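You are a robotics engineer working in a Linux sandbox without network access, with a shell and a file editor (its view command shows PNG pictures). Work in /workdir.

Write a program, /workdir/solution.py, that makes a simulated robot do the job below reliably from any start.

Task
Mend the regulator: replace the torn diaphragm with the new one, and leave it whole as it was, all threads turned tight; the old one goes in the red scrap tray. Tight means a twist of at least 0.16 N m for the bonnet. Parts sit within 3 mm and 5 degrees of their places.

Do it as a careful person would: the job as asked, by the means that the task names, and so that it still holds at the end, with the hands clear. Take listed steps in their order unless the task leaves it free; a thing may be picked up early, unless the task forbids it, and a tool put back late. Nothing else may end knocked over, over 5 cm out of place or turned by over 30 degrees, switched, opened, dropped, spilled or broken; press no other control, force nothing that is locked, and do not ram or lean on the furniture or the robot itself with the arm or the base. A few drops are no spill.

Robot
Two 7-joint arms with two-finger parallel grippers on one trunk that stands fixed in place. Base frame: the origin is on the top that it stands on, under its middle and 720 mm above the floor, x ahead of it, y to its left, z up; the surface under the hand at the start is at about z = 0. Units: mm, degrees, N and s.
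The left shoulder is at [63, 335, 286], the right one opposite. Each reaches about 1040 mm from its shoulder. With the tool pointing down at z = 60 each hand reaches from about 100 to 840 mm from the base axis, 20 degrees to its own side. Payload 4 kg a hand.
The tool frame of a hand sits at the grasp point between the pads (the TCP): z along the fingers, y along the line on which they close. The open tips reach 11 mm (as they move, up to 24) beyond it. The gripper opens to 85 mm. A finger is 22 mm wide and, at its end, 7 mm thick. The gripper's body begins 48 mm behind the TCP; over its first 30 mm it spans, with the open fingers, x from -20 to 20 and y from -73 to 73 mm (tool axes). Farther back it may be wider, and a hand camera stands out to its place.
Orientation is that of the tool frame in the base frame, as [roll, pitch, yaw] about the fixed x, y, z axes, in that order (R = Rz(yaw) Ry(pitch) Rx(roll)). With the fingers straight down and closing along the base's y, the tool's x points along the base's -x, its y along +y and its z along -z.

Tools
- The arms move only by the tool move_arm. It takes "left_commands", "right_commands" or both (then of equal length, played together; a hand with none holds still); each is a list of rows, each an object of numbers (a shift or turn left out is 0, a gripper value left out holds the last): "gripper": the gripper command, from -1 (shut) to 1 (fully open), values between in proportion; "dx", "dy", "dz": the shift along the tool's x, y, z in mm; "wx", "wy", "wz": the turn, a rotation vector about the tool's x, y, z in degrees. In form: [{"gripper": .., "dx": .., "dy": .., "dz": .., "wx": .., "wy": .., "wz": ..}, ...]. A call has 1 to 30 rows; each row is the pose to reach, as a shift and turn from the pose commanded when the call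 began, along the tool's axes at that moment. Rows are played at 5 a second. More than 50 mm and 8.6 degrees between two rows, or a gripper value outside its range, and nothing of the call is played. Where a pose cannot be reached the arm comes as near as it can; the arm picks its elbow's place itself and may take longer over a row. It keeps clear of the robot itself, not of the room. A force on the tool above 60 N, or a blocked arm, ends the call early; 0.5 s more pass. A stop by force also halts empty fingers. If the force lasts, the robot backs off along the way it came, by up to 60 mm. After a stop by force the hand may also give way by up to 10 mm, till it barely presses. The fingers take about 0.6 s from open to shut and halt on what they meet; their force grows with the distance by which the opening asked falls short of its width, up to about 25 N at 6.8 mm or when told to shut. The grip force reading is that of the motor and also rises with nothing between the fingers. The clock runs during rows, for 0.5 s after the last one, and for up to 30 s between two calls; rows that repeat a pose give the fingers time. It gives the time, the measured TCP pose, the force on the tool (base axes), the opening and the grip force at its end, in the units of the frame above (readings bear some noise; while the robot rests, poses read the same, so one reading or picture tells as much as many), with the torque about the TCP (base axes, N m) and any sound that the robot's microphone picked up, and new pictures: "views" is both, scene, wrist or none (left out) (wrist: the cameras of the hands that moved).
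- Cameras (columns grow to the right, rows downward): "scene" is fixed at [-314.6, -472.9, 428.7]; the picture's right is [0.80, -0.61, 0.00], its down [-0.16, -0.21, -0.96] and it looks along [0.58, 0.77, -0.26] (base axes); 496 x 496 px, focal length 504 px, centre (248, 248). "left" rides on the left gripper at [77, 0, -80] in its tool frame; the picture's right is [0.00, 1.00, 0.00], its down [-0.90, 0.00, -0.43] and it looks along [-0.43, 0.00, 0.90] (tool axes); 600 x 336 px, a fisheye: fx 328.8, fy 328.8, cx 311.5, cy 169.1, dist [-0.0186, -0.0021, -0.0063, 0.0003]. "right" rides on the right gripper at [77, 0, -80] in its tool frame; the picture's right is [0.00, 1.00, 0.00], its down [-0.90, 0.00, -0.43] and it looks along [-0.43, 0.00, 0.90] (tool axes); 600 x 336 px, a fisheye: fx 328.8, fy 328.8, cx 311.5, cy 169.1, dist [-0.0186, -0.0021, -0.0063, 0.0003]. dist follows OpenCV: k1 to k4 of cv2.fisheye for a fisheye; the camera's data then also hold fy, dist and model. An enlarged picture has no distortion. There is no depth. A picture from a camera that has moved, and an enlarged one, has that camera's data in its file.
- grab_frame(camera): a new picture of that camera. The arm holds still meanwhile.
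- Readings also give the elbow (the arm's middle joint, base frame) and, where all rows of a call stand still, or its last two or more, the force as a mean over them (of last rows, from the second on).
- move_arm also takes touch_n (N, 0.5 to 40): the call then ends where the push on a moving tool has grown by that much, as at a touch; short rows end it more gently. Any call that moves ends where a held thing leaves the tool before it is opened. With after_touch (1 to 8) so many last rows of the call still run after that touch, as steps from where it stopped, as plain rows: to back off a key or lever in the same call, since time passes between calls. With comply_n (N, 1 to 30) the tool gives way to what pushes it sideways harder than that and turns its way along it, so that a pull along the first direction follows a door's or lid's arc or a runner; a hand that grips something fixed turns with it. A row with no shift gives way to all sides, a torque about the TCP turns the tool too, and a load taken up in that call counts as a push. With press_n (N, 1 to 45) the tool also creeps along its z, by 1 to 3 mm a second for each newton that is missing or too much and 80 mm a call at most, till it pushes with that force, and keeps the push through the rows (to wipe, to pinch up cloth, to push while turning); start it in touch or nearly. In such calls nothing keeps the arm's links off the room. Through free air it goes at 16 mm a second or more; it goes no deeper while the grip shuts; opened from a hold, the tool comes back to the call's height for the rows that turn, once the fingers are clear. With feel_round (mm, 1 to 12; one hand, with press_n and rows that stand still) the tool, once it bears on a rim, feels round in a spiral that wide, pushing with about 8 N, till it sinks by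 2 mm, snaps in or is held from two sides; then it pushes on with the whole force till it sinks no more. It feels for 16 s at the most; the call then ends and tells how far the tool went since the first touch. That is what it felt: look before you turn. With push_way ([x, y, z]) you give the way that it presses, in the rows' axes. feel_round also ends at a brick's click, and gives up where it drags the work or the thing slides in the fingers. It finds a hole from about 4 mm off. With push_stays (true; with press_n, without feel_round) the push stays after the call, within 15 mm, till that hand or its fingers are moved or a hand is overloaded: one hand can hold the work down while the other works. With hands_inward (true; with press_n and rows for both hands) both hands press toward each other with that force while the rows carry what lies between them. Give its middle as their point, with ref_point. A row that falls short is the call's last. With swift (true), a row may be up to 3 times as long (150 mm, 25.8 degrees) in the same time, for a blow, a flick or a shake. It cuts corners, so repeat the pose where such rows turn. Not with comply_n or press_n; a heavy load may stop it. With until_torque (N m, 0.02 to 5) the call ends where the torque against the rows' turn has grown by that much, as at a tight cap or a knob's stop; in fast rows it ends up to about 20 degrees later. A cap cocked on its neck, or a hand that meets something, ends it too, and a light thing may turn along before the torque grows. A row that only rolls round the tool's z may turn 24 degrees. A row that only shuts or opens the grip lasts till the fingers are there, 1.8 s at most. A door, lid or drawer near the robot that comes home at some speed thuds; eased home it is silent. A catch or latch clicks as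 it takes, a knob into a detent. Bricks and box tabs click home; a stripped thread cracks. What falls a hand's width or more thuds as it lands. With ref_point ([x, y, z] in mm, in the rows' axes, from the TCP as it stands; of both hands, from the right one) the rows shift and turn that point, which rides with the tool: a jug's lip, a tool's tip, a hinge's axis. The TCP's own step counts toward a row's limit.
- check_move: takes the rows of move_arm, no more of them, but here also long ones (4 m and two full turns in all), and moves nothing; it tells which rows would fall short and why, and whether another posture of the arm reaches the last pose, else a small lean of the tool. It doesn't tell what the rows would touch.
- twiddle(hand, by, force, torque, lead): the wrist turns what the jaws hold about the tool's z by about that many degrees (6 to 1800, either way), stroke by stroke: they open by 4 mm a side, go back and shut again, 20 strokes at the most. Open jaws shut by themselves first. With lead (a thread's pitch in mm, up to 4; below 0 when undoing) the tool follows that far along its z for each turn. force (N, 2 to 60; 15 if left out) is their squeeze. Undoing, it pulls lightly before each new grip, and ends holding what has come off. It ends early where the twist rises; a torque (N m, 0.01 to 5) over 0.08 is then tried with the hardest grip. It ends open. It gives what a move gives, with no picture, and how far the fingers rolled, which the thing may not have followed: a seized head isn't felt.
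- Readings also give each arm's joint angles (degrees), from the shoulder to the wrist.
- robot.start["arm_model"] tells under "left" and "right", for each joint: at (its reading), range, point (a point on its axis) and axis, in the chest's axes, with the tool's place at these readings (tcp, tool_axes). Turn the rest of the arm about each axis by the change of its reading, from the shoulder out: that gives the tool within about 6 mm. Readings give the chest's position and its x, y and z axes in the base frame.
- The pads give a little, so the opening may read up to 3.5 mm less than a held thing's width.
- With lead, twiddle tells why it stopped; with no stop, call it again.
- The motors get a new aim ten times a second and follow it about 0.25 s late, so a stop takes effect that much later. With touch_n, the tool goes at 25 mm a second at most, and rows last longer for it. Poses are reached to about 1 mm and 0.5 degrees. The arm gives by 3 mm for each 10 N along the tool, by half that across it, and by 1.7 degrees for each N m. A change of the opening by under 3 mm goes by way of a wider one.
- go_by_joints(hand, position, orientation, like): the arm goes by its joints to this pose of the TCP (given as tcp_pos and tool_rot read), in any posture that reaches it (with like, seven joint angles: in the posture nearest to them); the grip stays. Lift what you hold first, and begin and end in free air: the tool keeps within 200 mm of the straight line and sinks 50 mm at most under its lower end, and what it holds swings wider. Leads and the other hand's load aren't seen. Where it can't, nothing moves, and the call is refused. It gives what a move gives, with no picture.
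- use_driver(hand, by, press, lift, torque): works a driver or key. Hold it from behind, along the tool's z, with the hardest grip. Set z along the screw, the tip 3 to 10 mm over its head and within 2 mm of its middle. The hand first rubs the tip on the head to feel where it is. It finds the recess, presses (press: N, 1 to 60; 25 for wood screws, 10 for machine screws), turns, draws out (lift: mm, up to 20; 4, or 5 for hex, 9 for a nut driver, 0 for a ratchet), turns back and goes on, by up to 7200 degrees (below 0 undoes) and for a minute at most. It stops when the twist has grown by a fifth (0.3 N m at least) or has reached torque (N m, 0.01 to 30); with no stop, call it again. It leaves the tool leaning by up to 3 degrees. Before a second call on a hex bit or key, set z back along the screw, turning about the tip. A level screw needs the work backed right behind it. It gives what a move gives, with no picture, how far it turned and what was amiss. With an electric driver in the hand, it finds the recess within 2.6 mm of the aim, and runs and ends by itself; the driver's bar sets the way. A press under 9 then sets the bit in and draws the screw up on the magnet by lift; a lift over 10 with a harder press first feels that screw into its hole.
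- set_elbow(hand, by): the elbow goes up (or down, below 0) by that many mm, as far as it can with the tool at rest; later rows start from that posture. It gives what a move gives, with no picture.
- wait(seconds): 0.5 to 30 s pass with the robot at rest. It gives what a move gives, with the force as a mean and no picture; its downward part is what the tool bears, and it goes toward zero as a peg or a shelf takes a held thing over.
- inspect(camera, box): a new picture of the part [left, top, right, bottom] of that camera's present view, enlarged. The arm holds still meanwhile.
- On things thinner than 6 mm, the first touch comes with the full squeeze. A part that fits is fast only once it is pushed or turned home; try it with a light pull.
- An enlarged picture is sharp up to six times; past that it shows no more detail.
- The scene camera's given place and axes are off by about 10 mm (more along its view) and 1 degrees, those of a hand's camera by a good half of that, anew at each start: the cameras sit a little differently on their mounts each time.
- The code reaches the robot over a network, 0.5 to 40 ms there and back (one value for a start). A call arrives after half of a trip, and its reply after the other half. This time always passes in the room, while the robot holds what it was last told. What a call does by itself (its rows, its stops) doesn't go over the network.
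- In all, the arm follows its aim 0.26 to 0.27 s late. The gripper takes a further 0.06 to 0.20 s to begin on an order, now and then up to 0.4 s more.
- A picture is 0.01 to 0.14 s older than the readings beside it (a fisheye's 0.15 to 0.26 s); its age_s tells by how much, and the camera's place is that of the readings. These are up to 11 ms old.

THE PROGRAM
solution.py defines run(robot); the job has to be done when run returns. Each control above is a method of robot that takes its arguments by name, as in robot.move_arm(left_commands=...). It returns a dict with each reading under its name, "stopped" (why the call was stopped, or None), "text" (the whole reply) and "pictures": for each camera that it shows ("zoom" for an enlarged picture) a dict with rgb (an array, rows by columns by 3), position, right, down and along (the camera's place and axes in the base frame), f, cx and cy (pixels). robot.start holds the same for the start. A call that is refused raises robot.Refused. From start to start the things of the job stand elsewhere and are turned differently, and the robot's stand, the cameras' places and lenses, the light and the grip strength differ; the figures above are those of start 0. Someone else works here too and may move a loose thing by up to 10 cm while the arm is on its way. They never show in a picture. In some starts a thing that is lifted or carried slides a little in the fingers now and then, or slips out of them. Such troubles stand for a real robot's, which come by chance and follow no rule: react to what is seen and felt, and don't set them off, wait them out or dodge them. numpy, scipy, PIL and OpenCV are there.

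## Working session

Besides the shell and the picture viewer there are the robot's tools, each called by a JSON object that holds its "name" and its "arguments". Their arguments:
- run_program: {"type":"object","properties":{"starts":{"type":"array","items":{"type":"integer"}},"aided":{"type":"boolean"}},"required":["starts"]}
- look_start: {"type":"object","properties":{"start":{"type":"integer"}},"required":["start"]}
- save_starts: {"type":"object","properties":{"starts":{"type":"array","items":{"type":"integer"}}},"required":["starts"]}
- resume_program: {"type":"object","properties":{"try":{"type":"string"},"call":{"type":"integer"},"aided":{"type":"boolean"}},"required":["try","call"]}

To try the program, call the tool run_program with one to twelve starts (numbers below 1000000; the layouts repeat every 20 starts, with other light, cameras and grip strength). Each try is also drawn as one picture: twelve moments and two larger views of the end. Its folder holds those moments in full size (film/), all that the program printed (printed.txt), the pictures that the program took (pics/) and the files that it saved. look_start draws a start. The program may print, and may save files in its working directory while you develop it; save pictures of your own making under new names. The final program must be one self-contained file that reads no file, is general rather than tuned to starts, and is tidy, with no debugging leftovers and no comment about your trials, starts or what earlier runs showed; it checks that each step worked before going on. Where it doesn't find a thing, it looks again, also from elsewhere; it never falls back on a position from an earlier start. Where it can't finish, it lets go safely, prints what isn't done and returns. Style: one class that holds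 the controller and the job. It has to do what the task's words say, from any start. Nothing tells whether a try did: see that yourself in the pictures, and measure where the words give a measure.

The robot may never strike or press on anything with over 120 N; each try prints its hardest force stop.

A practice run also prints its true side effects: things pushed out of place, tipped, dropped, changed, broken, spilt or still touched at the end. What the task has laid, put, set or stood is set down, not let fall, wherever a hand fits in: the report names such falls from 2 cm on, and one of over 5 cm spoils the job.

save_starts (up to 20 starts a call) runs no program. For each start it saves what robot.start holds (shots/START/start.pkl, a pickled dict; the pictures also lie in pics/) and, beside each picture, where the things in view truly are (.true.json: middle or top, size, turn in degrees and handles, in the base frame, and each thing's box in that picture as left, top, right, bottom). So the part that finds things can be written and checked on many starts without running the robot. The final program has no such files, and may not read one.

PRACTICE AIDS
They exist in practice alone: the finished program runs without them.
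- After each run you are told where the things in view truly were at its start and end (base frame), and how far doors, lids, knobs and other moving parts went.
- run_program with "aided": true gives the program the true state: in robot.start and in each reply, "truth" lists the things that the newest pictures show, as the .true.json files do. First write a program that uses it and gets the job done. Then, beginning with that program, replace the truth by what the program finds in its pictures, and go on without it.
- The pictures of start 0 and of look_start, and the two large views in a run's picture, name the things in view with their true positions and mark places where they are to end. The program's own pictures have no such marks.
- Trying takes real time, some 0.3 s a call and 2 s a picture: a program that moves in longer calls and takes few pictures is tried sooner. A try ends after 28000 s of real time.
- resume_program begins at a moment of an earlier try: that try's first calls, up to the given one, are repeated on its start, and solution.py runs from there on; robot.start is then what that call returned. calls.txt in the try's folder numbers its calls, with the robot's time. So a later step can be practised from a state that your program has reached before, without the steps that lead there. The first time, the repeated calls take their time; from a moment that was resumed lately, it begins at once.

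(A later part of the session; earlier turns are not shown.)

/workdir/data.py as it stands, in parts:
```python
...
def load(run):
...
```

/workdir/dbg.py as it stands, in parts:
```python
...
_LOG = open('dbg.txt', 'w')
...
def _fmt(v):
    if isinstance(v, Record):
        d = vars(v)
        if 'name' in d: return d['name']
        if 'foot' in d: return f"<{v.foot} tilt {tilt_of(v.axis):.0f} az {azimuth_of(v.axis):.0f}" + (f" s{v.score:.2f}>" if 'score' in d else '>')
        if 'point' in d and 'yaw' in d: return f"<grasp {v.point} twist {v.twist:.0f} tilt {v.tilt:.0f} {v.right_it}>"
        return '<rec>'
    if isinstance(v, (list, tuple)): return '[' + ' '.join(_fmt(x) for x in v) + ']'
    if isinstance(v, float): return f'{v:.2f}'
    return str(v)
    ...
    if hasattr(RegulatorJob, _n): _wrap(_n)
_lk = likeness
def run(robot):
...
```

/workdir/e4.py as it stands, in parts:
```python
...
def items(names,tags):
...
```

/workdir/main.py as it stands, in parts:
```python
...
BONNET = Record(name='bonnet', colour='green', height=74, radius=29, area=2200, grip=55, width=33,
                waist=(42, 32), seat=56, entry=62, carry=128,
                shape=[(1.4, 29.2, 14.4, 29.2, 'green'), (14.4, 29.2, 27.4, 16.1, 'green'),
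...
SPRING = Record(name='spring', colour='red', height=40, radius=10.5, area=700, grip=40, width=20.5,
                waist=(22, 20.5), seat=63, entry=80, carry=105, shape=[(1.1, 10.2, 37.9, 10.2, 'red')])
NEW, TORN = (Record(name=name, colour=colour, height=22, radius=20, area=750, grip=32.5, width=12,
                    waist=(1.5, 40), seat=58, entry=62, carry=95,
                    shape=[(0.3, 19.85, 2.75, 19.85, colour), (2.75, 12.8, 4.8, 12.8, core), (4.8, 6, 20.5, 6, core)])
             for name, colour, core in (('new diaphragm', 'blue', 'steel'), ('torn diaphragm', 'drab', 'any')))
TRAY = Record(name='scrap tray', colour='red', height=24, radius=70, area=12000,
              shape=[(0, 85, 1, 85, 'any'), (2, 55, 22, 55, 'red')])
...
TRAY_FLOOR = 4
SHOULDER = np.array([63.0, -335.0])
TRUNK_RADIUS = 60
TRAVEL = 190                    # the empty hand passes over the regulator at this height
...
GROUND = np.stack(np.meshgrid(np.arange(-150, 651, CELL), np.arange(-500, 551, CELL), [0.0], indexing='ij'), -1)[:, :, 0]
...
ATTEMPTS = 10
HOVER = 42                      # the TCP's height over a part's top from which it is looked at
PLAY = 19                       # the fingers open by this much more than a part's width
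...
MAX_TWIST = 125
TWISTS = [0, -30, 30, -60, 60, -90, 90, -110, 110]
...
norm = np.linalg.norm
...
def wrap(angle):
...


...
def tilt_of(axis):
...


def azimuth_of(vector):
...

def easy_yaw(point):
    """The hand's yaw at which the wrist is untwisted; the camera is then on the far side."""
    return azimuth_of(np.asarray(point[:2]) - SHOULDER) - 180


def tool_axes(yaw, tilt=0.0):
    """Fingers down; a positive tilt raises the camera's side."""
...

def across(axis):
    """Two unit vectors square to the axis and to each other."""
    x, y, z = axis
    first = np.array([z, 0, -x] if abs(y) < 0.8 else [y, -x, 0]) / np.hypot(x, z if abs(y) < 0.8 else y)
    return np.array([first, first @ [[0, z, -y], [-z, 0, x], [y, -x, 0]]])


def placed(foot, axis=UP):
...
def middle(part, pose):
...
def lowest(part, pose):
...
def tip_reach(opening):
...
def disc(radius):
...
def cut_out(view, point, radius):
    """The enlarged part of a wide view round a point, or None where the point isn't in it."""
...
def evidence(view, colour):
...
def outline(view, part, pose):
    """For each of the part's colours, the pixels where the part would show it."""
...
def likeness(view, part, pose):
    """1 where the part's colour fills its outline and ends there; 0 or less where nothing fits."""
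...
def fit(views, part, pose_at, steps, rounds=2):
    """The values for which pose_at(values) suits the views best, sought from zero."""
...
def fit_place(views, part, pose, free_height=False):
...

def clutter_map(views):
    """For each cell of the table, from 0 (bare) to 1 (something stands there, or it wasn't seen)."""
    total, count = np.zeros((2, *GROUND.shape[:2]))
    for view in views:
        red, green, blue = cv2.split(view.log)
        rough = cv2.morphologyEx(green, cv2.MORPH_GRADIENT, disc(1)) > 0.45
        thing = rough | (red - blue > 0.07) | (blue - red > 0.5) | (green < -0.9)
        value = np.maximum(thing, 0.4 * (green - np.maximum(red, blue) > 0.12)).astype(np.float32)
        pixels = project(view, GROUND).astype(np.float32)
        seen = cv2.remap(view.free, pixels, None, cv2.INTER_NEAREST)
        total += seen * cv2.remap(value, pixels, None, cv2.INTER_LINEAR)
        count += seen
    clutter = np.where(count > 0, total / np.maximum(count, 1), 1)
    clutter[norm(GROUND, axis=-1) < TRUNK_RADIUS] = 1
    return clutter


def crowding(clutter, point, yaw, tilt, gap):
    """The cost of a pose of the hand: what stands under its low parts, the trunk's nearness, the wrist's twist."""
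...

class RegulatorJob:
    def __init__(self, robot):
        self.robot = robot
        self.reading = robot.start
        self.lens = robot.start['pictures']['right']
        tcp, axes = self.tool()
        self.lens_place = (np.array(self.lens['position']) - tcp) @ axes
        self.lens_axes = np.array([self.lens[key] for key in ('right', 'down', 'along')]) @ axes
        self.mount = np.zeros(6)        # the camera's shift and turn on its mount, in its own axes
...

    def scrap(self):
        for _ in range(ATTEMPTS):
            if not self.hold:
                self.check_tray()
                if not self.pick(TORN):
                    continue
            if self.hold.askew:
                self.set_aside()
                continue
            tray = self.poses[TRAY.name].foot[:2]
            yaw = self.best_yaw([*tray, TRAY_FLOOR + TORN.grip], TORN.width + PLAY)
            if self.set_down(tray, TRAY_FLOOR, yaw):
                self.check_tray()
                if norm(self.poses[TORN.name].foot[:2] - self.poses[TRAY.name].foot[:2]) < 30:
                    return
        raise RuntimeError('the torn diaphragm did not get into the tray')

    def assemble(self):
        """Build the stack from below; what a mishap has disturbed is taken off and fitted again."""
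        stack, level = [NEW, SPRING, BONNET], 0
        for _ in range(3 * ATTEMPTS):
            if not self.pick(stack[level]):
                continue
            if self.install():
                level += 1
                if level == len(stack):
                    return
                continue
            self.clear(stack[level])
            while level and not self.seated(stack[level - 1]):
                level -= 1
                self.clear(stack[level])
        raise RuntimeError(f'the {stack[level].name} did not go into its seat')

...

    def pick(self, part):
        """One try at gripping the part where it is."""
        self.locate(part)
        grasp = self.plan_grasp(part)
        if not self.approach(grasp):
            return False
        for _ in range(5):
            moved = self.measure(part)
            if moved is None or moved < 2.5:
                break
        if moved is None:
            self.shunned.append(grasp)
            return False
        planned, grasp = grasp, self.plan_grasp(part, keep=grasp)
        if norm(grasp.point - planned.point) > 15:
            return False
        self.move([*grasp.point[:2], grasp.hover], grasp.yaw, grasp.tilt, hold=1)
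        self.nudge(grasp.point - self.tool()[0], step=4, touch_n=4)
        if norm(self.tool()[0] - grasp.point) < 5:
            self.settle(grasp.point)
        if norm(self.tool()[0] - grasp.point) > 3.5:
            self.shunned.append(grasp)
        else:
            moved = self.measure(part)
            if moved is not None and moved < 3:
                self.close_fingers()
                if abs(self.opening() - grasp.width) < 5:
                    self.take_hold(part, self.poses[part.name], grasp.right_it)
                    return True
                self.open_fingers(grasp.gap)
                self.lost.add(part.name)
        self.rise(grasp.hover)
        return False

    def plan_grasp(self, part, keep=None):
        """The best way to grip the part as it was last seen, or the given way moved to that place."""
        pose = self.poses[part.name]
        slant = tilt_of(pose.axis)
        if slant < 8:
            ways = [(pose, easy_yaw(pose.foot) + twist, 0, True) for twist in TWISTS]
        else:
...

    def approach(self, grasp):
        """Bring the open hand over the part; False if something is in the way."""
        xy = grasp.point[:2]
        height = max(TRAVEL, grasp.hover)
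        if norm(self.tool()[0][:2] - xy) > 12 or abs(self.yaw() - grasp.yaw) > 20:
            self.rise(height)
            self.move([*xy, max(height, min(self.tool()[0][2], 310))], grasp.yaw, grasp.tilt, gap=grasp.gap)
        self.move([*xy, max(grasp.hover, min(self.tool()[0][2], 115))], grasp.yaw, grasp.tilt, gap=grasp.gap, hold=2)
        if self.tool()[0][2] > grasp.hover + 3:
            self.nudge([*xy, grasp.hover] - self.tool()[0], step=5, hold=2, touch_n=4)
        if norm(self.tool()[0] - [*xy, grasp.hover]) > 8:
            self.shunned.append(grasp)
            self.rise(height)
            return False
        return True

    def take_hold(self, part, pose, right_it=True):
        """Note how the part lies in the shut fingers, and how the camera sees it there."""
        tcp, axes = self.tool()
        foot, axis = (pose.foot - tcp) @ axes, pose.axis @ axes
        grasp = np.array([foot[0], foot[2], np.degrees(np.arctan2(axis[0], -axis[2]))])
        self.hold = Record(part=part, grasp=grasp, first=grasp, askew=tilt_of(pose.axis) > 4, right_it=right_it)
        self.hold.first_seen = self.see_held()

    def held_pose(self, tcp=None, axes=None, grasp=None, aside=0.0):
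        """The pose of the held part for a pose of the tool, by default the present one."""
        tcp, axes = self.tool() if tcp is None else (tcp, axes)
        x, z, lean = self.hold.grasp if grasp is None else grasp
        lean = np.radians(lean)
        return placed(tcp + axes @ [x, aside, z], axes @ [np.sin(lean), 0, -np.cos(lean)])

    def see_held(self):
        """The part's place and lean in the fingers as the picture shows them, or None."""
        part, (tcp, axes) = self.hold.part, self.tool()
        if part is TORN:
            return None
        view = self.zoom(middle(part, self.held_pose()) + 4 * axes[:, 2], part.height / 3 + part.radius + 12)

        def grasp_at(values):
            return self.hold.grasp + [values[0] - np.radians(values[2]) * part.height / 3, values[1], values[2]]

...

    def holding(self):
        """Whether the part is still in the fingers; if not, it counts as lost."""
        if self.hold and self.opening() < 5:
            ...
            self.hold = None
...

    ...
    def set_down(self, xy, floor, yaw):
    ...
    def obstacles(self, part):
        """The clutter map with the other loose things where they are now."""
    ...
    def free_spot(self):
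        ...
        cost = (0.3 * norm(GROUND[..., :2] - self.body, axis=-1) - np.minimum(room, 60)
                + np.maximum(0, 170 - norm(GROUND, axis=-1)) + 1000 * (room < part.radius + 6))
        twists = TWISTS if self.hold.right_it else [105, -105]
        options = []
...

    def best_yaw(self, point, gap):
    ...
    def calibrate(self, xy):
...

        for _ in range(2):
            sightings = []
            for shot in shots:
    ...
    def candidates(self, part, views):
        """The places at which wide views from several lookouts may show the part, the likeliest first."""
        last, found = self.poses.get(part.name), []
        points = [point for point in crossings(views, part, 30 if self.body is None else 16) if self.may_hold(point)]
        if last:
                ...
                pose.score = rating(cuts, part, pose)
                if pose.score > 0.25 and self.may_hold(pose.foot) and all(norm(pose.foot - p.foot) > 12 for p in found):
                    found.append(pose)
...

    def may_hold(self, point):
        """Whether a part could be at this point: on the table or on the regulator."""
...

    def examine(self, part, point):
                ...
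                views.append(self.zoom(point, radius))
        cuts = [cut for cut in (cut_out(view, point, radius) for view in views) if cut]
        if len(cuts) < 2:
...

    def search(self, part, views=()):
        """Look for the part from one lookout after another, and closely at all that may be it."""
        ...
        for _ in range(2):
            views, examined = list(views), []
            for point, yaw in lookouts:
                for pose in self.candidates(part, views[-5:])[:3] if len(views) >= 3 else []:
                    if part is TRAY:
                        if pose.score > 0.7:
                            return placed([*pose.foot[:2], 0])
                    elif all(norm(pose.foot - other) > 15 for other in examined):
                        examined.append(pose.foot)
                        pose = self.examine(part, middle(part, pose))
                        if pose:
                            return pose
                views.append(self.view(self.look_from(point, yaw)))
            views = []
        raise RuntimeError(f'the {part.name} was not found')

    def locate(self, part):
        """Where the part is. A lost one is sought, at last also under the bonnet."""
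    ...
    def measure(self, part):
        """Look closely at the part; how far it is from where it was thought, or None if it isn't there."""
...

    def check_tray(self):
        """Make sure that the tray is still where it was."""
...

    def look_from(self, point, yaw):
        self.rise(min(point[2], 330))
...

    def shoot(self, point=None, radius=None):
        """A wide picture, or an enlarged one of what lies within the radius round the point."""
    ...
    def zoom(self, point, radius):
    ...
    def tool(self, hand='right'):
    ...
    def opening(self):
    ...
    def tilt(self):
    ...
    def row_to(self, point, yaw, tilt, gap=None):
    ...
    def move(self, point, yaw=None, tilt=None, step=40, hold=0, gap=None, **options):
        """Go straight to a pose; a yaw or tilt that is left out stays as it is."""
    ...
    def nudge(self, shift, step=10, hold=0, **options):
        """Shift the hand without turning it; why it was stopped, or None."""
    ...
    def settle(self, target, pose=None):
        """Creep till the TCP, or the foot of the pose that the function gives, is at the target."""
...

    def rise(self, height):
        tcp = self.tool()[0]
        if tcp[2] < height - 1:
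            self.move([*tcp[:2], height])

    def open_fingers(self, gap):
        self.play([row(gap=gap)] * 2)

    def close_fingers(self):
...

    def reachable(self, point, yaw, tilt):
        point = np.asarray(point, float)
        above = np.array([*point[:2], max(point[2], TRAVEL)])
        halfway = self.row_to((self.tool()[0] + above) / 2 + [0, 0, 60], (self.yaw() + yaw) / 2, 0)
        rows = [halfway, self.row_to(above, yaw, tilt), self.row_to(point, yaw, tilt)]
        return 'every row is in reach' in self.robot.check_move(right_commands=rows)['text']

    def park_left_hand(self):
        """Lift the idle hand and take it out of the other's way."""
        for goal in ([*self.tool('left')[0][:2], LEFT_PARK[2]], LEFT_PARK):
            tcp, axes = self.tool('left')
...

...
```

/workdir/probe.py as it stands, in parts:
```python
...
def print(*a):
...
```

{"name": "run_program", "arguments": {"starts": [0,1,3,4,5,6,8,9], "aided": true}}

```text
start 0: the program ran to its end; ended at 492 s after 367 calls; force stops 0; side effects: none; picture: runs/016_start0/film.png
truly, at the start (base frame, mm): diaphragm middle [77.0, 70.0, 11.0], turned -137.0 degrees; bonnet middle [295.0, 65.0, 88.0], turned -90.0 degrees; red scrap tray top [320.0, 230.0, 4.0], turned -90.0 degrees; dust cap middle [595.0, 600.0, 355.0], turned 0.0 degrees; gas meter middle [660.0, 585.0, 220.0], turned 0.0 degrees; dust cap middle [725.0, 600.0, 355.0], turned 0.0 degrees; regulator leaflet middle [593.0, 140.0, 133.0], turned -92.0 degrees; pulse sensor middle [230.0, -230.0, 28.0], turned -90.0 degrees; scrap tray middle [320.0, 230.0, 12.0], turned -90.0 degrees
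truly, at the end (base frame, mm): diaphragm middle [295.0, 66.0, 69.0], turned -136.0 degrees; range spring middle [296.0, 67.0, 83.0], turned -82.0 degrees; bonnet middle [175.0, -52.0, 37.0], turned -126.0 degrees; torn diaphragm middle [321.0, 230.0, 15.0], turned -19.0 degrees; red scrap tray top [319.0, 230.0, 4.0], turned -90.0 degrees; dust cap middle [595.0, 600.0, 355.0], turned 0.0 degrees; pulse sensor middle [230.0, -230.0, 28.0], turned -90.0 degrees
DROP torn diaphragm 0 f1.00 tilt -7 -> ([320.0, 232.0, 15.0], 0)
DROP bonnet 1 f0.89 tilt 4 -> ([175.0, -52.0, 37.0], 180)
Stopped: the bonnet was not found. Not done: fit the new diaphragm, the spring and the bonnet; tighten the bonnet.
calls 367 pics 76 clock 491.7

start 1: the program ran to its end; ended at 603 s after 470 calls; force stops 0; side effects: none; picture: runs/016_start1/film.png
truly, at the start (base frame, mm): diaphragm middle [363.0, 86.0, 11.0], turned 114.0 degrees; bonnet middle [295.0, 65.0, 88.0], turned -90.0 degrees; red scrap tray top [320.0, 230.0, 4.0], turned -90.0 degrees; dust cap middle [595.0, 600.0, 355.0], turned 0.0 degrees; regulator leaflet middle [566.0, 82.0, 133.0], turned -89.0 degrees; gas meter middle [660.0, 585.0, 220.0], turned 0.0 degrees; scrap tray middle [320.0, 230.0, 12.0], turned -90.0 degrees; pulse sensor middle [230.0, -230.0, 28.0], turned -90.0 degrees
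truly, at the end (base frame, mm): diaphragm middle [295.0, 65.0, 69.0], turned 124.0 degrees; bonnet middle [295.0, 65.0, 88.0], turned 36.0 degrees; torn diaphragm middle [321.0, 234.0, 15.0], turned -82.0 degrees; red scrap tray top [321.0, 230.0, 4.0], turned -90.0 degrees; scrap tray middle [321.0, 230.0, 12.0], turned -90.0 degrees; regulator leaflet middle [566.0, 82.0, 133.0], turned -89.0 degrees; dust cap middle [595.0, 600.0, 355.0], turned 0.0 degrees; pulse sensor middle [230.0, -230.0, 28.0], turned -90.0 degrees
DROP torn diaphragm 0 f0.00 tilt -6 -> ([295.0, 65.0, 69.0], 0)
DROP new diaphragm 0 f0.00 tilt 9 -> ([412.0, 35.0, 11.0], 0)
The bonnet was tightened with 0.27 N m.
The regulator is mended.
calls 470 pics 83 clock 603.4

start 3: the program ran to its end; ended at 350 s after 286 calls; force stops 0; side effects: none; picture: runs/016_start3/film.png
truly, at the start (base frame, mm): diaphragm middle [224.0, 46.0, 11.0], turned -174.0 degrees; bonnet middle [295.0, 115.0, 88.0], turned -90.0 degrees; red scrap tray top [320.0, 280.0, 4.0], turned -90.0 degrees; dust cap middle [595.0, 650.0, 355.0], turned 0.0 degrees; gas meter middle [660.0, 635.0, 220.0], turned 0.0 degrees; regulator leaflet middle [540.0, 197.0, 133.0], turned -94.0 degrees; dust cap middle [725.0, 650.0, 355.0], turned 0.0 degrees; scrap tray middle [320.0, 280.0, 12.0], turned -90.0 degrees; pulse sensor middle [230.0, -180.0, 28.0], turned -90.0 degrees; yellow hose plug middle [144.0, 482.0, 8.0], turned -90.0 degrees
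truly, at the end (base frame, mm): diaphragm middle [224.0, 46.0, 11.0], turned -174.0 degrees; range spring middle [433.0, 134.0, 10.0], turned 169.0 degrees; bonnet middle [179.0, 151.0, 37.0], turned 39.0 degrees; torn diaphragm middle [295.0, 114.0, 69.0], turned -90.0 degrees; red scrap tray top [320.0, 280.0, 4.0], turned -90.0 degrees; regulator leaflet middle [554.0, 200.0, 133.0], turned -91.0 degrees; scrap tray middle [320.0, 280.0, 12.0], turned -90.0 degrees; dust cap middle [595.0, 650.0, 355.0], turned 0.0 degrees
DROP spring 0 f0.22 tilt 4 -> ([421.0, 44.0, 10.0], 90)
DROP spring 1 f0.00 tilt 3 -> ([433.0, 134.0, 10.0], 90)
Stopped: the spring could not be set aside. Not done: take the spring out; put the torn diaphragm in the scrap tray; fit the new diaphragm, the spring and the bonnet; tighten the bonnet.
calls 286 pics 50 clock 349.7

start 4: the program ran to its end; ended at 270 s after 205 calls; force stops 0; side effects: none; picture: runs/016_start4/film.png
truly, at the start (base frame, mm): diaphragm middle [87.0, -29.0, 11.0], turned 158.0 degrees; bonnet middle [245.0, 165.0, 88.0], turned -90.0 degrees; red scrap tray top [270.0, 330.0, 4.0], turned -90.0 degrees; dust cap middle [545.0, 700.0, 355.0], turned 0.0 degrees; regulator leaflet middle [538.0, 181.0, 133.0], turned -90.0 degrees; gas meter middle [610.0, 685.0, 220.0], turned 0.0 degrees; dust cap middle [675.0, 700.0, 355.0], turned 0.0 degrees; pulse sensor middle [180.0, -130.0, 28.0], turned -90.0 degrees; scrap tray middle [270.0, 330.0, 12.0], turned -90.0 degrees
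truly, at the end (base frame, mm): diaphragm middle [87.0, -29.0, 11.0], turned 158.0 degrees; range spring middle [130.0, 134.0, 20.0], turned -48.0 degrees; bonnet middle [365.0, 165.0, 37.0], turned 15.0 degrees; torn diaphragm middle [271.0, 331.0, 15.0], turned -57.0 degrees; red scrap tray top [270.0, 330.0, 4.0], turned -90.0 degrees; scrap tray middle [270.0, 330.0, 12.0], turned -90.0 degrees; regulator leaflet middle [538.0, 181.0, 133.0], turned -90.0 degrees; yellow hose plug middle [94.0, 532.0, 8.0], turned -90.0 degrees; yellow hose plug middle [94.0, 588.0, 8.0], turned -90.0 degrees; green hose plug middle [94.0, 640.0, 8.0], turned -90.0 degrees; yellow hose middle [-7.0, 560.0, 4.0]
Stopped: the scrap tray is out of reach. Not done: put the torn diaphragm in the scrap tray; fit the new diaphragm, the spring and the bonnet; tighten the bonnet.
calls 205 pics 29 clock 269.9

start 5: the program ran to its end; ended at 450 s after 362 calls; force stops 0; side effects: none; picture: runs/016_start5/film.png
truly, at the start (base frame, mm): diaphragm middle [160.0, -12.0, 11.0], turned -180.0 degrees; bonnet middle [295.0, 65.0, 88.0], turned -90.0 degrees; red scrap tray top [320.0, 230.0, 4.0], turned -90.0 degrees; regulator leaflet middle [553.0, 111.0, 133.0], turned -74.0 degrees; dust cap middle [595.0, 600.0, 355.0], turned 0.0 degrees; scrap tray middle [320.0, 230.0, 12.0], turned -90.0 degrees; gas meter middle [660.0, 585.0, 220.0], turned 0.0 degrees; pulse sensor middle [230.0, -230.0, 28.0], turned -90.0 degrees; yellow hose plug middle [144.0, 432.0, 8.0], turned -90.0 degrees
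truly, at the end (base frame, mm): diaphragm middle [295.0, 64.0, 69.0], turned -168.0 degrees; range spring middle [231.0, 86.0, 10.0], turned -62.0 degrees; bonnet middle [320.0, -65.0, 37.0], turned 33.0 degrees; torn diaphragm middle [321.0, 231.0, 15.0], turned -84.0 degrees; red scrap tray top [320.0, 230.0, 4.0], turned -90.0 degrees; scrap tray middle [320.0, 230.0, 12.0], turned -90.0 degrees; dust cap middle [595.0, 600.0, 355.0], turned 0.0 degrees; regulator leaflet middle [553.0, 111.0, 133.0], turned -74.0 degrees; pulse sensor middle [230.0, -230.0, 28.0], turned -90.0 degrees
DROP new diaphragm 0 f0.00 tilt 12 -> ([158.0, -14.0, 11.0], 0)
DROP spring 1 f0.55 tilt -1 -> ([231.0, 86.0, 10.0], 90)
Stopped: the spring could not be set aside. Not done: fit the new diaphragm, the spring and the bonnet; tighten the bonnet.
calls 362 pics 71 clock 449.9

start 6: the program ran to its end; ended at 549 s after 368 calls; force stops 0; side effects: none; picture: runs/016_start6/film.png
truly, at the start (base frame, mm): diaphragm middle [181.0, 10.0, 11.0], turned 87.0 degrees; bonnet middle [295.0, 65.0, 88.0], turned -90.0 degrees; red scrap tray top [320.0, 230.0, 4.0], turned -90.0 degrees; gas meter middle [660.0, 585.0, 220.0], turned 0.0 degrees; dust cap middle [725.0, 600.0, 355.0], turned 0.0 degrees; regulator leaflet middle [547.0, 43.0, 133.0], turned -74.0 degrees; scrap tray middle [320.0, 230.0, 12.0], turned -90.0 degrees; pulse sensor middle [230.0, -230.0, 28.0], turned -90.0 degrees
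truly, at the end (base frame, mm): poppet middle [295.0, 65.0, 47.0], turned -90.0 degrees; diaphragm middle [181.0, 10.0, 11.0], turned 87.0 degrees; range spring middle [161.0, 91.0, 20.0], turned -72.0 degrees; bonnet middle [402.0, 55.0, 24.0], turned -68.0 degrees; torn diaphragm middle [311.0, 194.0, 26.0], turned -68.0 degrees; red scrap tray top [320.0, 230.0, 4.0], turned -90.0 degrees; pulse sensor middle [230.0, -230.0, 28.0], turned -90.0 degrees; regulator leaflet middle [548.0, 43.0, 133.0], turned -74.0 degrees; dust cap middle [595.0, 600.0, 355.0], turned 0.0 degrees; scrap tray middle [320.0, 230.0, 12.0], turned -90.0 degrees
DROP torn diaphragm 0 f0.74 tilt -4 -> ([311.0, 194.0, 26.0], 65)
DROP bonnet 1 f1.00 tilt 10 -> ([402.0, 55.0, 24.0], 102)
Stopped: the torn diaphragm was not found. Not done: put the torn diaphragm in the scrap tray; fit the new diaphragm, the spring and the bonnet; tighten the bonnet.
calls 368 pics 80 clock 548.6

start 8: the program ran to its end; ended at 473 s after 373 calls; force stops 0; side effects: none; picture: runs/016_start8/film.png
truly, at the start (base frame, mm): diaphragm middle [79.0, -19.0, 11.0], turned 89.0 degrees; bonnet middle [245.0, 115.0, 88.0], turned -90.0 degrees; red scrap tray top [270.0, 280.0, 4.0], turned -90.0 degrees; regulator leaflet middle [481.0, 189.0, 133.0], turned -82.0 degrees; gas meter middle [610.0, 635.0, 220.0], turned 0.0 degrees; scrap tray middle [270.0, 280.0, 12.0], turned -90.0 degrees; pulse sensor middle [180.0, -180.0, 28.0], turned -90.0 degrees; yellow hose plug middle [94.0, 482.0, 8.0], turned -90.0 degrees; yellow hose plug middle [94.0, 538.0, 8.0], turned -90.0 degrees; green hose plug middle [94.0, 590.0, 8.0], turned -90.0 degrees
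truly, at the end (base frame, mm): diaphragm middle [79.0, -19.0, 11.0], turned 89.0 degrees; range spring middle [260.0, -5.0, 20.0], turned -134.0 degrees; bonnet middle [131.0, 204.0, 37.0], turned -129.0 degrees; torn diaphragm middle [271.0, 281.0, 15.0], turned -87.0 degrees; red scrap tray top [270.0, 280.0, 4.0], turned -90.0 degrees; scrap tray middle [270.0, 280.0, 12.0], turned -90.0 degrees; regulator leaflet middle [486.0, 190.0, 133.0], turned -81.0 degrees; pulse sensor middle [180.0, -180.0, 28.0], turned -90.0 degrees; yellow hose plug middle [94.0, 482.0, 8.0], turned -90.0 degrees
DROP bonnet 0 f0.00 tilt -7 -> ([339.0, -9.0, 24.0], 102)
DROP torn diaphragm 0 f1.00 tilt -7 -> ([271.0, 281.0, 15.0], 0)
Stopped: the torn diaphragm was not found. Not done: put the torn diaphragm in the scrap tray; fit the new diaphragm, the spring and the bonnet; tighten the bonnet.
calls 373 pics 68 clock 473.5

start 9: the program ran to its end; ended at 701 s after 582 calls; force stops 0; side effects: none; picture: runs/016_start9/film.png
truly, at the start (base frame, mm): diaphragm middle [288.0, -120.0, 11.0], turned -61.0 degrees; bonnet middle [245.0, 65.0, 88.0], turned -90.0 degrees; red scrap tray top [270.0, 230.0, 4.0], turned -90.0 degrees; dust cap middle [545.0, 600.0, 355.0], turned 0.0 degrees; regulator leaflet middle [482.0, 97.0, 133.0], turned -80.0 degrees; dust cap middle [675.0, 600.0, 355.0], turned 0.0 degrees; gas meter middle [610.0, 585.0, 220.0], turned 0.0 degrees; pulse sensor middle [180.0, -230.0, 28.0], turned -90.0 degrees; scrap tray middle [270.0, 230.0, 12.0], turned -90.0 degrees
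truly, at the end (base frame, mm): diaphragm middle [245.0, 65.0, 69.0], turned 16.0 degrees; bonnet middle [245.0, 65.0, 88.0], turned 34.0 degrees; torn diaphragm middle [271.0, 230.0, 15.0], turned -55.0 degrees; red scrap tray top [270.0, 230.0, 4.0], turned -90.0 degrees; dust cap middle [545.0, 600.0, 355.0], turned 0.0 degrees; regulator leaflet middle [482.0, 97.0, 133.0], turned -80.0 degrees; scrap tray middle [270.0, 230.0, 12.0], turned -90.0 degrees; pulse sensor middle [180.0, -230.0, 28.0], turned -90.0 degrees; dust cap middle [675.0, 600.0, 355.0], turned 0.0 degrees; gas meter middle [610.0, 585.0, 220.0], turned 0.0 degrees
DROP new diaphragm 0 f0.00 tilt -2 -> ([292.0, -123.0, 11.0], 0)
DROP spring 1 f0.00 tilt -10 -> ([153.0, -164.0, 10.0], 90)
The bonnet was tightened with 0.29 N m.
The regulator is mended.
calls 582 pics 102 clock 700.7
```

```bash
cd /workdir; t(){ python3 show.py $1 | sed -n "/$2/,\$p" | grep -v -E 'candidates \[\]|left hand' | head -$3 | cut -c1-190; }; t 016_start4 '> scrap' 14; echo; t 016_start3 'DROP spring 1' 22; echo; t 016_start5 'DROP spring 1' 22; echo; t 016_start8 'DROP torn' 14;  echo; t 016_start0 'DROP bonnet' 12; echo; t 016_start6 'DROP torn' 12
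```

```text
> scrap
  < check_tray None
  > pick torn diaphragm
    < plan_grasp <grasp [245.5 164.2  90.5] twist -30 tilt 0 True>
    < plan_grasp <grasp [245.2 163.8  90.5] twist -30 tilt 0 True>
    < measure 0.46 pose <[244.9 163.4  58. ] tilt 0> TRUE mid [245.0, 165.0, 69.0] tilt 0 err [-0.1 -1.6  0. ]
  < pick True
  > set_down [271.2 329.9] 4 -107.39
  < set_down True
    #195 check 'right hand would fall short: row 1 (row 1: joint 4 at its end (1 is at the shoulder); short by 20.0 mm and 0.0 degrees; another posture of the arm reaches the last pose)'
    #196 check 'right hand would fall short: row 1 (row 1: joint 4 at its end (1 is at the shoulder); short by 20.0 mm and 5.0 degrees; another posture of the arm reaches the last pose)'
    #197 check 'right hand would fall short: row 1 (row 1: joint 4 at its end (1 is at the shoulder); short by 20.0 mm and 5.0 degrees; another posture of the arm reaches the last pose)'
    #198 check 'right hand would fall short: row 1 (row 1: joint 4 at its end (1 is at the shoulder); short by 13.0 mm and 6.0 degrees; another posture of the arm reaches the last pose)'
    #199 check 'right hand would fall short: row 1, 2 (row 1: joint 4 at its end (1 is at the shoulder); short by 13.0 mm and 6.0 degrees; another posture of the arm reaches the last pose)'

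DROP spring 1 f0.00 tilt 3 -> ([433.0, 134.0, 10.0], 90)
  < set_down False
  > search spring
    < candidates [<[435.8 136.9 -18.7] tilt 0 s0.40>]
    < examine <[429.2 114.1  10.5] tilt 85> pose <[429.2 114.1  10.5] tilt 85> TRUE mid [433.0, 134.0, 10.0] tilt 90 err [ 0.1 -0.3  2.2]
  < search <[429.2 114.1  10.5] tilt 85> pose <[429.2 114.1  10.5] tilt 85> TRUE mid [433.0, 134.0, 10.0] tilt 90 err [ 0.1 -0.3  2.2]
  > pick spring
      #269 check 'right hand would fall short: row 2, 3 (row 2: joint 6 at its end (1 is at the shoulder); short by 29.0 mm and 8.0 degrees; another posture of the arm reaches the last pose)
    < plan_grasp <grasp [432.7 131.7  26.7] twist 27 tilt 0 False>
    < measure 1.53 pose <[430.1 115.3  11.4] tilt 88> TRUE mid [433.0, 134.0, 10.0] tilt 90 err [1.  0.9 2.2]
    < plan_grasp <grasp [433.6 132.9  27.5] twist 27 tilt 0 False>
  < pick False
  > pick spring
      #278 check 'right hand would fall short: row 2, 3 (row 2: joint 6 at its end (1 is at the shoulder); short by 2.0 mm and 4.0 degrees; another posture of the arm reaches the last pose)'
    < plan_grasp <grasp [433.6 132.9  27.5] twist 27 tilt 0 False>
    < measure 1.22 pose <[437.5 153.3  12.8] tilt 92> TRUE mid [433.0, 134.0, 10.0] tilt 90 err [ 0.6 -0.3  2.2]
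    < plan_grasp <grasp [433.3 131.8  27.7] twist 27 tilt 0 False>
  < pick False
> withdraw
< withdraw None

DROP spring 1 f0.55 tilt -1 -> ([231.0, 86.0, 10.0], 90)
  < install False
  > clear spring
    > search spring
      < candidates [<[232.6  87.   -8.2] tilt 0 s0.45>]
      < examine <[213.3  76.7  12.6] tilt 94> pose <[213.3  76.7  12.6] tilt 94> TRUE mid [231.0, 86.0, 10.0] tilt 90 err [ 0.2 -0.4  1.3]
    < search <[213.3  76.7  12.6] tilt 94> pose <[213.3  76.7  12.6] tilt 94> TRUE mid [231.0, 86.0, 10.0] tilt 90 err [ 0.2 -0.4  1.3]
    > pick spring
      < plan_grasp <grasp [240.3  90.1  28.7] twist -41 tilt -25 True>
      < plan_grasp <grasp [240.4  90.9  28. ] twist -40 tilt -25 True>
    < pick False
    > pick spring
      < plan_grasp <grasp [233.5  87.4  25.6] twist -41 tilt 0 False>
      < plan_grasp <grasp [233.9  87.4  24.5] twist -41 tilt 0 False>
    < pick False
    > pick spring
      < plan_grasp <grasp [240.3  90.7  27. ] twist -41 tilt -25 True>
      < plan_grasp <grasp [240.9  91.   27.9] twist -40 tilt -25 True>
    < pick False
    > pick spring
      < plan_grasp <grasp [234.1  87.5  25.4] twist -41 tilt 0 False>
      < plan_grasp <grasp [233.9  87.7  25.6] twist -41 tilt 0 False>

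DROP torn diaphragm 0 f1.00 tilt -7 -> ([271.0, 281.0, 15.0], 0)
  < set_down False
  < check_tray None
  > pick torn diaphragm
    > search torn diaphragm
      < candidates [<[271.1 281.8   1.6] tilt 0 s0.70> <[281.5 290.8 -25.5] tilt 0 s0.35> <[393.6 333.5  13. ] tilt 0 s0.28> <[197.7 478.3  -2.1] tilt 0 s0.26>]
        #242 check 'right hand would fall short: row 1, 2 (row 1: joint 6 at its end (1 is at the shoulder); short by 11.0 mm and 7.0 degrees; another posture of the arm reaches the last pos
        #243 check 'right hand would fall short: row 1, 2, 3 (row 1: joint 6 at its end (1 is at the shoulder); short by 17.0 mm and 2.0 degrees; no clear posture reaches the last pose from 
        #244 check 'right hand would fall short: row 1, 2 (row 1: joint 6 at its end (1 is at the shoulder); short by 11.0 mm and 3.0 degrees; another posture of the arm reaches the last pos
        #248 check 'right hand would fall short: row 1, 2, 3 (row 1: joint 4, 6 at its end (1 is at the shoulder); short by 15.0 mm and 20.0 degrees; another posture of the arm reaches the l
      < examine None
        #249 check 'right hand would fall short: row 1, 2, 3 (row 1: joint 4, 6 at its end (1 is at the shoulder); short by 36.0 mm and 12.0 degrees; no clear posture reaches the last pose f
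        #250 check 'right hand would fall short: row 1, 2, 3 (row 1: joint 4, 6 at its end (1 is at the shoulder); short by 41.0 mm and 31.0 degrees; no clear posture reaches the last pose f
        #251 check 'right hand would fall short: row 1, 2, 3 (row 1: joint 4, 6 at its end (1 is at the shoulder); short by 35.0 mm and 40.0 degrees; no clear posture reaches the last pose f

DROP bonnet 1 f0.89 tilt 4 -> ([175.0, -52.0, 37.0], 180)
  < install False
  > clear bonnet
    > search bonnet
> withdraw
< withdraw None

DROP torn diaphragm 0 f0.74 tilt -4 -> ([311.0, 194.0, 26.0], 65)
  < set_down False
  < check_tray None
  > pick torn diaphragm
    > search torn diaphragm
      < candidates [<[475.3  57.2  25.9] tilt 0 s0.37> <[ 522.3 -310.8   35.6] tilt 0 s0.27>]
      < examine None
      < examine None
      < candidates [<[262.5  63.2  15.5] tilt 0 s0.38> <[475.   57.9  24.1] tilt 0 s0.39> <[441.9 155.6  12.9] tilt 0 s0.28>]
      < examine None
        #241 check 'right hand would fall short: row 1, 2 (row 1: joint 6 at its end (1 is at the shoulder); short by 21.0 mm and 9.0 degrees; another posture of the arm reaches the last pos
        #242 check 'right hand would fall short: row 1, 2 (row 1: joint 6 at its end (1 is at the shoulder); short by 11.0 mm and 10.0 degrees; another posture of the arm reaches the last po
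```

```bash
cd /workdir && python3 - <<'EOF'
import pickle,numpy as np
s=pickle.load(open('shots/0/start.pkl','rb')); m=s['arm_model']['right']
print({k:(v if k!='joints' else '') for k,v in m.items()})
J=m['joints'] if 'joints' in m else None
for j in J: print(j)
EOF
grep -h -o 'check .*' runs/016_start{4,8,6}/dbg.txt | cut -c1-330 | sort | uniq -c | sort -rn | head -3
```

```text
{'at': [45.34, 18.78, 0.31, 74.82, -0.1, 86.4, 134.94], 'range': [[-175.0, 175.0], [-126.0, 126.0], [-175.0, 175.0], [2.0, 145.0], [-175.0, 175.0], [-117.0, 117.0], [-175.0, 175.0]], 'point': [[60.0, -330.0, -128.3], [63.8, -333.8, 0.0], [116.0, -290.1, 199.2], [159.0, -237.4, 398.4], [301.5, -85.7, 385.3], [376.1, -10.8, 378.7], [376.0, -10.6, 211.2]], 'axis': [[0.0, 0.0, 1.0], [-0.7113, 0.7029, 0.0], [-0.2262, -0.229, -0.9468], [-0.7077, 0.7065, -0.0018], [-0.7052, -0.7062, 0.0627], [-0.7076, 0.7066, 0.0], [-0.0001, -0.0001, 1.0]], 'slides': [False, False, False, False, False, False, False], 'tcp': [376.0, -10.6, 69.2], 'tool_axes': [[-1.0, 0.0003, -0.0001], [0.0003, 1.0, 0.0001], [0.0001, 0.0001, -1.0]]}
      3 check 'right hand would fall short: row 2, 3 (row 2: joint 6, 7 at its end (1 is at the shoulder); short by 15.0 mm and 62.0 degrees; another posture of the arm reaches the last pose)'
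      2 check 'right hand would fall short: row 2, 3 (row 2: joint 4 at its end (1 is at the shoulder); short by 6.0 mm and 20.0 degrees; no clear posture reaches the last pose from here; it does with the tool turne'
      2 check 'right hand would fall short: row 1, 2, 3 (row 1: joint 6 at its end (1 is at the shoulder); short by 17.0 mm and 2.0 degrees; no clear posture reaches the last pose from here; it does with the tool tu'Traceback (most recent call last):
  File "<stdin>", line 5, in <module>
TypeError: 'NoneType' object is not iterable
```

```bash
cd /workdir && python3 - <<'EOF'
s=open('main.py').read()
def rep(a,b,n=1):
    global s
    assert s.count(a)>=1,a
    s=s.replace(a,b)
def between(a,b,new):
    global s
    i=s.index(a); j=s.index(b,i); s=s[:i]+new+s[j:]
rep("SHOULDER = np.array([63.0, -335.0])\n","""SHOULDER = np.array([62.0, -333.0, 286.0])
ARM_REACH = 723                 # from the shoulder to the wrist, with the elbow nearly straight
HAND_LENGTH = 310               # from the wrist to the TCP
""")
rep("np.asarray(point[:2]) - SHOULDER)","np.asarray(point[:2]) - SHOULDER[:2])")
rep('''def across(axis):''','''def overhead(xy, height, yaw=0.0, tilt=0.0):
    """The point at the given height over xy, or as high over it as the TCP gets."""
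    hand = HAND_LENGTH * tool_axes(yaw, tilt)[:, 2]
    far = norm(xy[:2] - hand[:2] - SHOULDER[:2])
    ceiling = SHOULDER[2] + hand[2] + np.sqrt(max(ARM_REACH ** 2 - far ** 2, 0))
    return np.array([xy[0], xy[1], min(height, max(ceiling, 140))])


def across(axis):''')
between("    def scrap(self):","    def assemble(self):",'''    def scrap(self):
        taken = False
        for _ in range(ATTEMPTS):
            if not self.hold:
                if self.look_into_tray() and taken:
                    self.poses[TORN.name] = self.poses[TRAY.name]
                    return
                if not self.pick(TORN):
                    continue
            taken, tray = True, self.poses[TRAY.name].foot[:2]
            self.set_down(tray, TRAY_FLOOR, self.best_yaw([*tray, TRAY_FLOOR + TORN.grip], TORN.width + PLAY))
        raise RuntimeError('the torn diaphragm did not get into the tray')

''')
between("    def pick(self, part):","    def approach(self, grasp):",'''    def pick(self, part):
        """One try at gripping the part where it is."""
        self.locate(part)
        grasp = self.plan_grasp(part)
        if not self.approach(grasp):
            return False
        for _ in range(5):
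            moved = self.measure(part)
            if moved is None or moved < 2.5:
                break
        if moved is None:
            self.shunned.append(grasp)
            return False
        planned, grasp = grasp, self.plan_grasp(part, keep=grasp)
        if norm(grasp.point - planned.point) > 15:
            return False
        self.move([*grasp.point[:2], grasp.hover], grasp.yaw, grasp.tilt, hold=1)
        if not self.nudge(grasp.point - self.tool()[0], step=4, touch_n=4):
            self.settle(grasp.point)
        if norm(self.tool()[0] - grasp.point) > grasp.slack:
            self.shunned.append(grasp)
        else:
            moved = self.measure(part)
            if moved is not None and moved < 3:
                self.close_fingers()
                if abs(self.opening() - grasp.width) < 5:
                    self.take_hold(part, self.poses[part.name], grasp.right_it)
                    return True
                self.open_fingers(grasp.gap)
                self.lost.add(part.name)
                self.shunned.append(grasp)
        self.rise(grasp.hover)
        return False

    def plan_grasp(self, part, keep=None):
        """The best way to grip the part as it was last seen, or the given way moved to that place."""
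        grasps = ways_to_grip(part, self.poses[part.name])
        if keep:
            grasp = min(grasps, key=lambda grasp: difference(grasp, keep))
        else:
            clutter = self.obstacles(part)
            grasps.sort(key=lambda grasp: crowding(clutter, grasp.point, grasp.yaw, grasp.tilt, grasp.gap) + grasp.cost
                        + 20 * sum(difference(grasp, failed) < 20 for failed in self.shunned))
            grasp = next((grasp for grasp in grasps if abs(grasp.yaw - easy_yaw(grasp.point)) <= MAX_TWIST
                          and self.reachable(grasp.point, grasp.yaw, grasp.tilt)), None)
        if grasp is None:
            raise RuntimeError(f'the {part.name} is out of reach')
        self.poses[part.name] = grasp.pose
        return grasp

''')
rep('''class RegulatorJob:''','''def grip_on(part, pose, yaw, tilt, level, width, right_it=True, cost=0):
    """The grasp with the pads at the given level over the part's foot, the tips clear of the ground."""
    axes, contact = tool_axes(yaw, tilt), pose.foot + level * pose.axis
    floor = lowest(part, pose) + 3 + 11 * abs(axes[2, 0]) - tip_reach(width) * axes[2, 2]
    point = contact - axes[:, 2] * max(12, (contact[2] - floor) / axes[2, 2])
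    top = middle(part, pose)[2] + part.height / 2 * abs(pose.axis[2]) + part.radius * norm(pose.axis[:2])
    lying = tilt_of(pose.axis) > 50
    return Record(pose=pose, point=point, yaw=easy_yaw(point) + wrap(yaw - easy_yaw(point)), tilt=tilt, width=width,
                  gap=width + (12 if lying else PLAY), slack=6 if lying else 3.5, hover=top + HOVER,
                  right_it=right_it, cost=cost)


def ways_to_grip(part, pose):
    """Grasps from which the part can be stood up and, at a cost, ones that can only lay it elsewhere."""
    slant, easy = tilt_of(pose.axis), easy_yaw(pose.foot)
    if slant < 8:
        ways = [(twist, 0) for twist in TWISTS] + [(0, 20)]
        return [grip_on(part, pose, easy + twist, tilt, part.grip - 12, part.width, cost=tilt) for twist, tilt in ways]
    if slant > 165:
        return [grip_on(part, pose, easy + twist, -25, *part.brim) for twist in TWISTS]
    place = part.brim if slant > 125 else part.waist if slant > 50 else (part.grip - 12, part.width)
    ends, grasps = [pose], []
    if part is SPRING and slant > 70:
        ends.append(placed(pose.foot + part.height * pose.axis, -pose.axis))
        grasps = [grip_on(part, pose, azimuth_of(pose.axis) + side, 0, part.height / 2, part.height, False, 8)
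                  for side in (-90, 90)]
    for end in ends:
        yaw = azimuth_of(end.axis)
        grasps += [grip_on(part, end, yaw + 180, -min(slant, 25), *place),
                   grip_on(part, end, yaw + 180, 0, *place, False, 10), grip_on(part, end, yaw, 0, *place, False, 10)]
    return grasps


def difference(grasp, other):
    return (norm(grasp.point - other.point) + abs(wrap(grasp.yaw - other.yaw)) + 2 * abs(grasp.tilt - other.tilt)
            + 5 * norm(grasp.pose.axis - other.pose.axis))


class RegulatorJob:''')
rep("waist=(42, 32), seat=56","waist=(42, 32), brim=(8, 58), seat=56")
rep("waist=(22, 20.5), seat=63","waist=(22, 20.5), brim=(12, 20.5), seat=63")
rep("waist=(1.5, 40), seat=58","waist=(1.5, 40), brim=(1.5, 40), seat=58")
between("    def approach(self, grasp):","    def holding(self):",'''    def approach(self, grasp):
        """Bring the open hand over the part; False if something is in the way."""
        over = overhead(grasp.point, max(TRAVEL, grasp.hover), grasp.yaw, grasp.tilt)
        if norm(self.tool()[0][:2] - over[:2]) > 12 or abs(self.yaw() - grasp.yaw) + abs(self.tilt() - grasp.tilt) > 15:
            self.rise(over[2])
            high = overhead(over, np.clip(self.tool()[0][2], over[2], 310), grasp.yaw, grasp.tilt)
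            self.move(high, grasp.yaw, grasp.tilt, gap=grasp.gap)
        over[2] = np.clip(self.tool()[0][2], grasp.hover, over[2])
        self.move(over, grasp.yaw, grasp.tilt, gap=grasp.gap, hold=2)
        over[2] = grasp.hover
        if self.tool()[0][2] > grasp.hover + 3:
            self.nudge(over - self.tool()[0], hold=2, touch_n=4)
        if norm(self.tool()[0] - over) > 8:
            self.shunned.append(grasp)
            self.rise(TRAVEL)
            return False
        return True

    def take_hold(self, part, pose, right_it=True):
        """Note how the part lies in the shut fingers, and how the camera sees it there."""
        tcp, axes = self.tool()
        centre, axis = (middle(part, pose) - tcp) @ axes, pose.axis @ axes
        grasp = np.array([centre[0], centre[2], np.degrees(np.arctan2(axis[0], -axis[2]))])
        self.hold = Record(part=part, grasp=grasp, first=grasp, right_it=right_it, by_ends=abs(axis[1]) > 0.7,
                           askew=tilt_of(pose.axis) > 4 or abs(grasp[2]) > 4)
        self.hold.first_seen = self.see_held()

    def held_pose(self, tcp=None, axes=None, grasp=None, aside=0.0):
        """The pose of the held part for a pose of the tool, by default the present one."""
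        tcp, axes = self.tool() if tcp is None else (tcp, axes)
        x, z, lean = self.hold.grasp if grasp is None else grasp
        axis = axes[:, 1] if self.hold.by_ends else axes @ [np.sin(np.radians(lean)), 0, -np.cos(np.radians(lean))]
        return placed(tcp + axes @ [x, aside, z] - axis * self.hold.part.height / 2, axis)

    def see_held(self):
        """The place of the part's middle and its lean in the fingers as the picture shows them, or None."""
        part, (tcp, axes) = self.hold.part, self.tool()
        if part is TORN:
            return None
        view = self.zoom(middle(part, self.held_pose()) + 4 * axes[:, 2], part.height / 3 + part.radius + 12)

        def grasp_at(values):
            return self.hold.grasp + [values[0] + np.radians(values[2]) * part.height / 6, values[1], values[2]]

        def pose_at(values):
            return self.held_pose(tcp, axes, grasp_at(values), values[3])
        values = fit([view], part, pose_at, [3, 5, 8, 1], rounds=3)
        return grasp_at(values) if likeness(view, part, pose_at(values)) > 0.5 else None

''')
rep("twists = TWISTS if self.hold.right_it else [105, -105]","twists = TWISTS if self.hold.right_it else [15, -15] if self.hold.by_ends else [105, -105]")
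rep("""                + np.maximum(0, 170 - norm(GROUND, axis=-1)) + 1000 * (room < part.radius + 6))""",
"""                + np.maximum(0, 170 - norm(GROUND, axis=-1)) + 1000 * (room < part.radius + 6)
                + np.maximum(0, norm(GROUND[..., :2] - SHOULDER[:2], axis=-1) - 560) / 2)""")
rep("if self.may_hold(point)]","if self.may_be_at(part, point)]")
rep("self.may_hold(pose.foot) and all(norm(pose.foot - p.foot) > 12 for p in found)","self.may_be_at(part, pose.foot) and all(norm(pose.foot - p.foot) > 12 for p in found)")
between("    def may_hold(self, point):","        cuts = [cut for cut in (cut_out(view, point, radius)",'''    def may_be_at(self, part, point):
        """Whether the part could reach to this point, resting on the table or on the regulator."""
        on_regulator = self.body is None or norm(point[:2] - self.body) < 75
        return norm(point[:2]) < 620 and -45 < point[2] < (150 if on_regulator else part.height + 25)

    def examine(self, part, point):
        """The part's pose from enlarged views of the place from three sides, or None if it isn't there."""
        views, radius = [], part.height / 2 + part.radius + 22
        for twist in (-60, 0, 60, -100, 100):
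            yaw = easy_yaw(point) + twist
            outward = point[:2] + 30 * tool_axes(yaw)[:2, 0] - SHOULDER[:2]
            place = overhead(SHOULDER[:2] + outward * min(1, 640 / norm(outward)), 300)
            if len(views) < 3 and self.reachable(place, yaw, 0):
                self.rise(300)
                self.move(place, yaw, gap=85, hold=2)
                views.append(self.zoom(point, radius))
''')
between("        for _ in range(2):\n            views, examined","        raise RuntimeError(f'the {part.name} was not found')",'''        views, examined = list(views), []
        for number, (point, yaw) in enumerate(2 * lookouts):
            if number == len(lookouts):
                examined = []
            if number or not views:
                views.append(self.view(self.look_from(point, yaw)))
            for pose in self.candidates(part, views[-5:])[:3] if len(views) >= 3 else []:
                if part is TRAY and pose.score > 0.7:
                    return placed([*pose.foot[:2], 0])
                if part is not TRAY and all(norm(pose.foot[:2] - other) > 15 for other in examined):
                    examined.append(pose.foot[:2])
                    pose = self.examine(part, middle(part, pose))
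                    if pose:
                        return pose
''')
between("    def check_tray(self):","    def look_from(self",'''    def look_into_tray(self):
        """Make sure of the tray's place; whether something lies in it."""
        for _ in range(2):
            pose = self.poses[TRAY.name]
            yaw = self.best_yaw(overhead(pose.foot, TRAVEL), 85)
            self.rise(TRAVEL)
            self.move(overhead(pose.foot, TRAVEL), yaw, gap=85, hold=2)
            view = cut_out(self.view(self.shoot()), middle(TRAY, pose), 100)
            pose = self.poses[TRAY.name] = fit_place([view], TRAY, pose)
            if likeness(view, TRAY, pose) > 0.5:
                return foreign_area(view, pose) > 350
            self.poses[TRAY.name] = self.search(TRAY)
        raise RuntimeError('the scrap tray is not to be seen')

''')
rep('''def clutter_map(views):''','''def foreign_area(view, tray):
    """The area within the tray's walls that is neither red nor blue."""
    red = (evidence(view, 'red') > 0) & (outline(view, TRAY, tray)['any'] | outline(view, TRAY, tray)['red'] > 0)
    inside = np.zeros_like(view.free)
    cv2.fillConvexPoly(inside, cv2.convexHull(cv2.findNonZero(red.astype(np.uint8))), 1)
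    inside = cv2.erode(inside, disc(4 * view.scale)) > 0
    return np.sum(inside & (evidence(view, 'red') < -0.5) & (evidence(view, 'blue') < 0)) / view.scale ** 2


def clutter_map(views):''')
between("    def rise(self, height):","    def open_fingers",'''    def rise(self, height):
        tcp = self.tool()[0]
        point = overhead(tcp, height, self.yaw(), self.tilt())
        if tcp[2] < point[2] - 1:
            self.move(point)

''')
between("    def reachable(self","    def park_left_hand",'''    def reachable(self, point, yaw, tilt):
        """Whether the hand gets to the pose by way of the travelling height."""
        tcp, point = self.tool()[0], np.asarray(point, float)
        above = overhead(point, max(point[2], TRAVEL), yaw, tilt)
        halfway = (overhead(tcp, max(tcp[2], TRAVEL), self.yaw(), self.tilt()) + above) / 2
        rows = [self.row_to(halfway, (self.yaw() + yaw) / 2, (self.tilt() + tilt) / 2),
                self.row_to(above, yaw, tilt), self.row_to(point, yaw, tilt)]
        return 'every row is in reach' in self.robot.check_move(right_commands=rows)['text']

''')
open('main.py','w').write(s)
d=open('dbg.py').read()
d=d.replace("twist {v.twist:.0f} tilt","twist {v.yaw - easy_yaw(v.point):.0f} w{v.width:.0f} tilt").replace("check_tray","look_into_tray")
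d=d.replace("_lk = likeness","""_fa = foreign_area
def foreign_area(v, t):
    a = _fa(v, t); _LOG.write(f'foreign area {a:.0f}\\n'); return a""")
open('dbg.py','w').write(d)
EOF
sed -i 's/check_tray/look_into_tray/' show.py
cat main.py dbg.py drop.py > solution.py && python3 -c "import solution" && rm dbg.txt; cd runs; python3 ../sheet.py 3 520 $(ls 016_start0/pics/*_right.png | tail -9 | head -2) $(ls 016_start6/pics/*_right.png | tail -14 | head -1) && mv t.png ..
```

```text
(no output)
```

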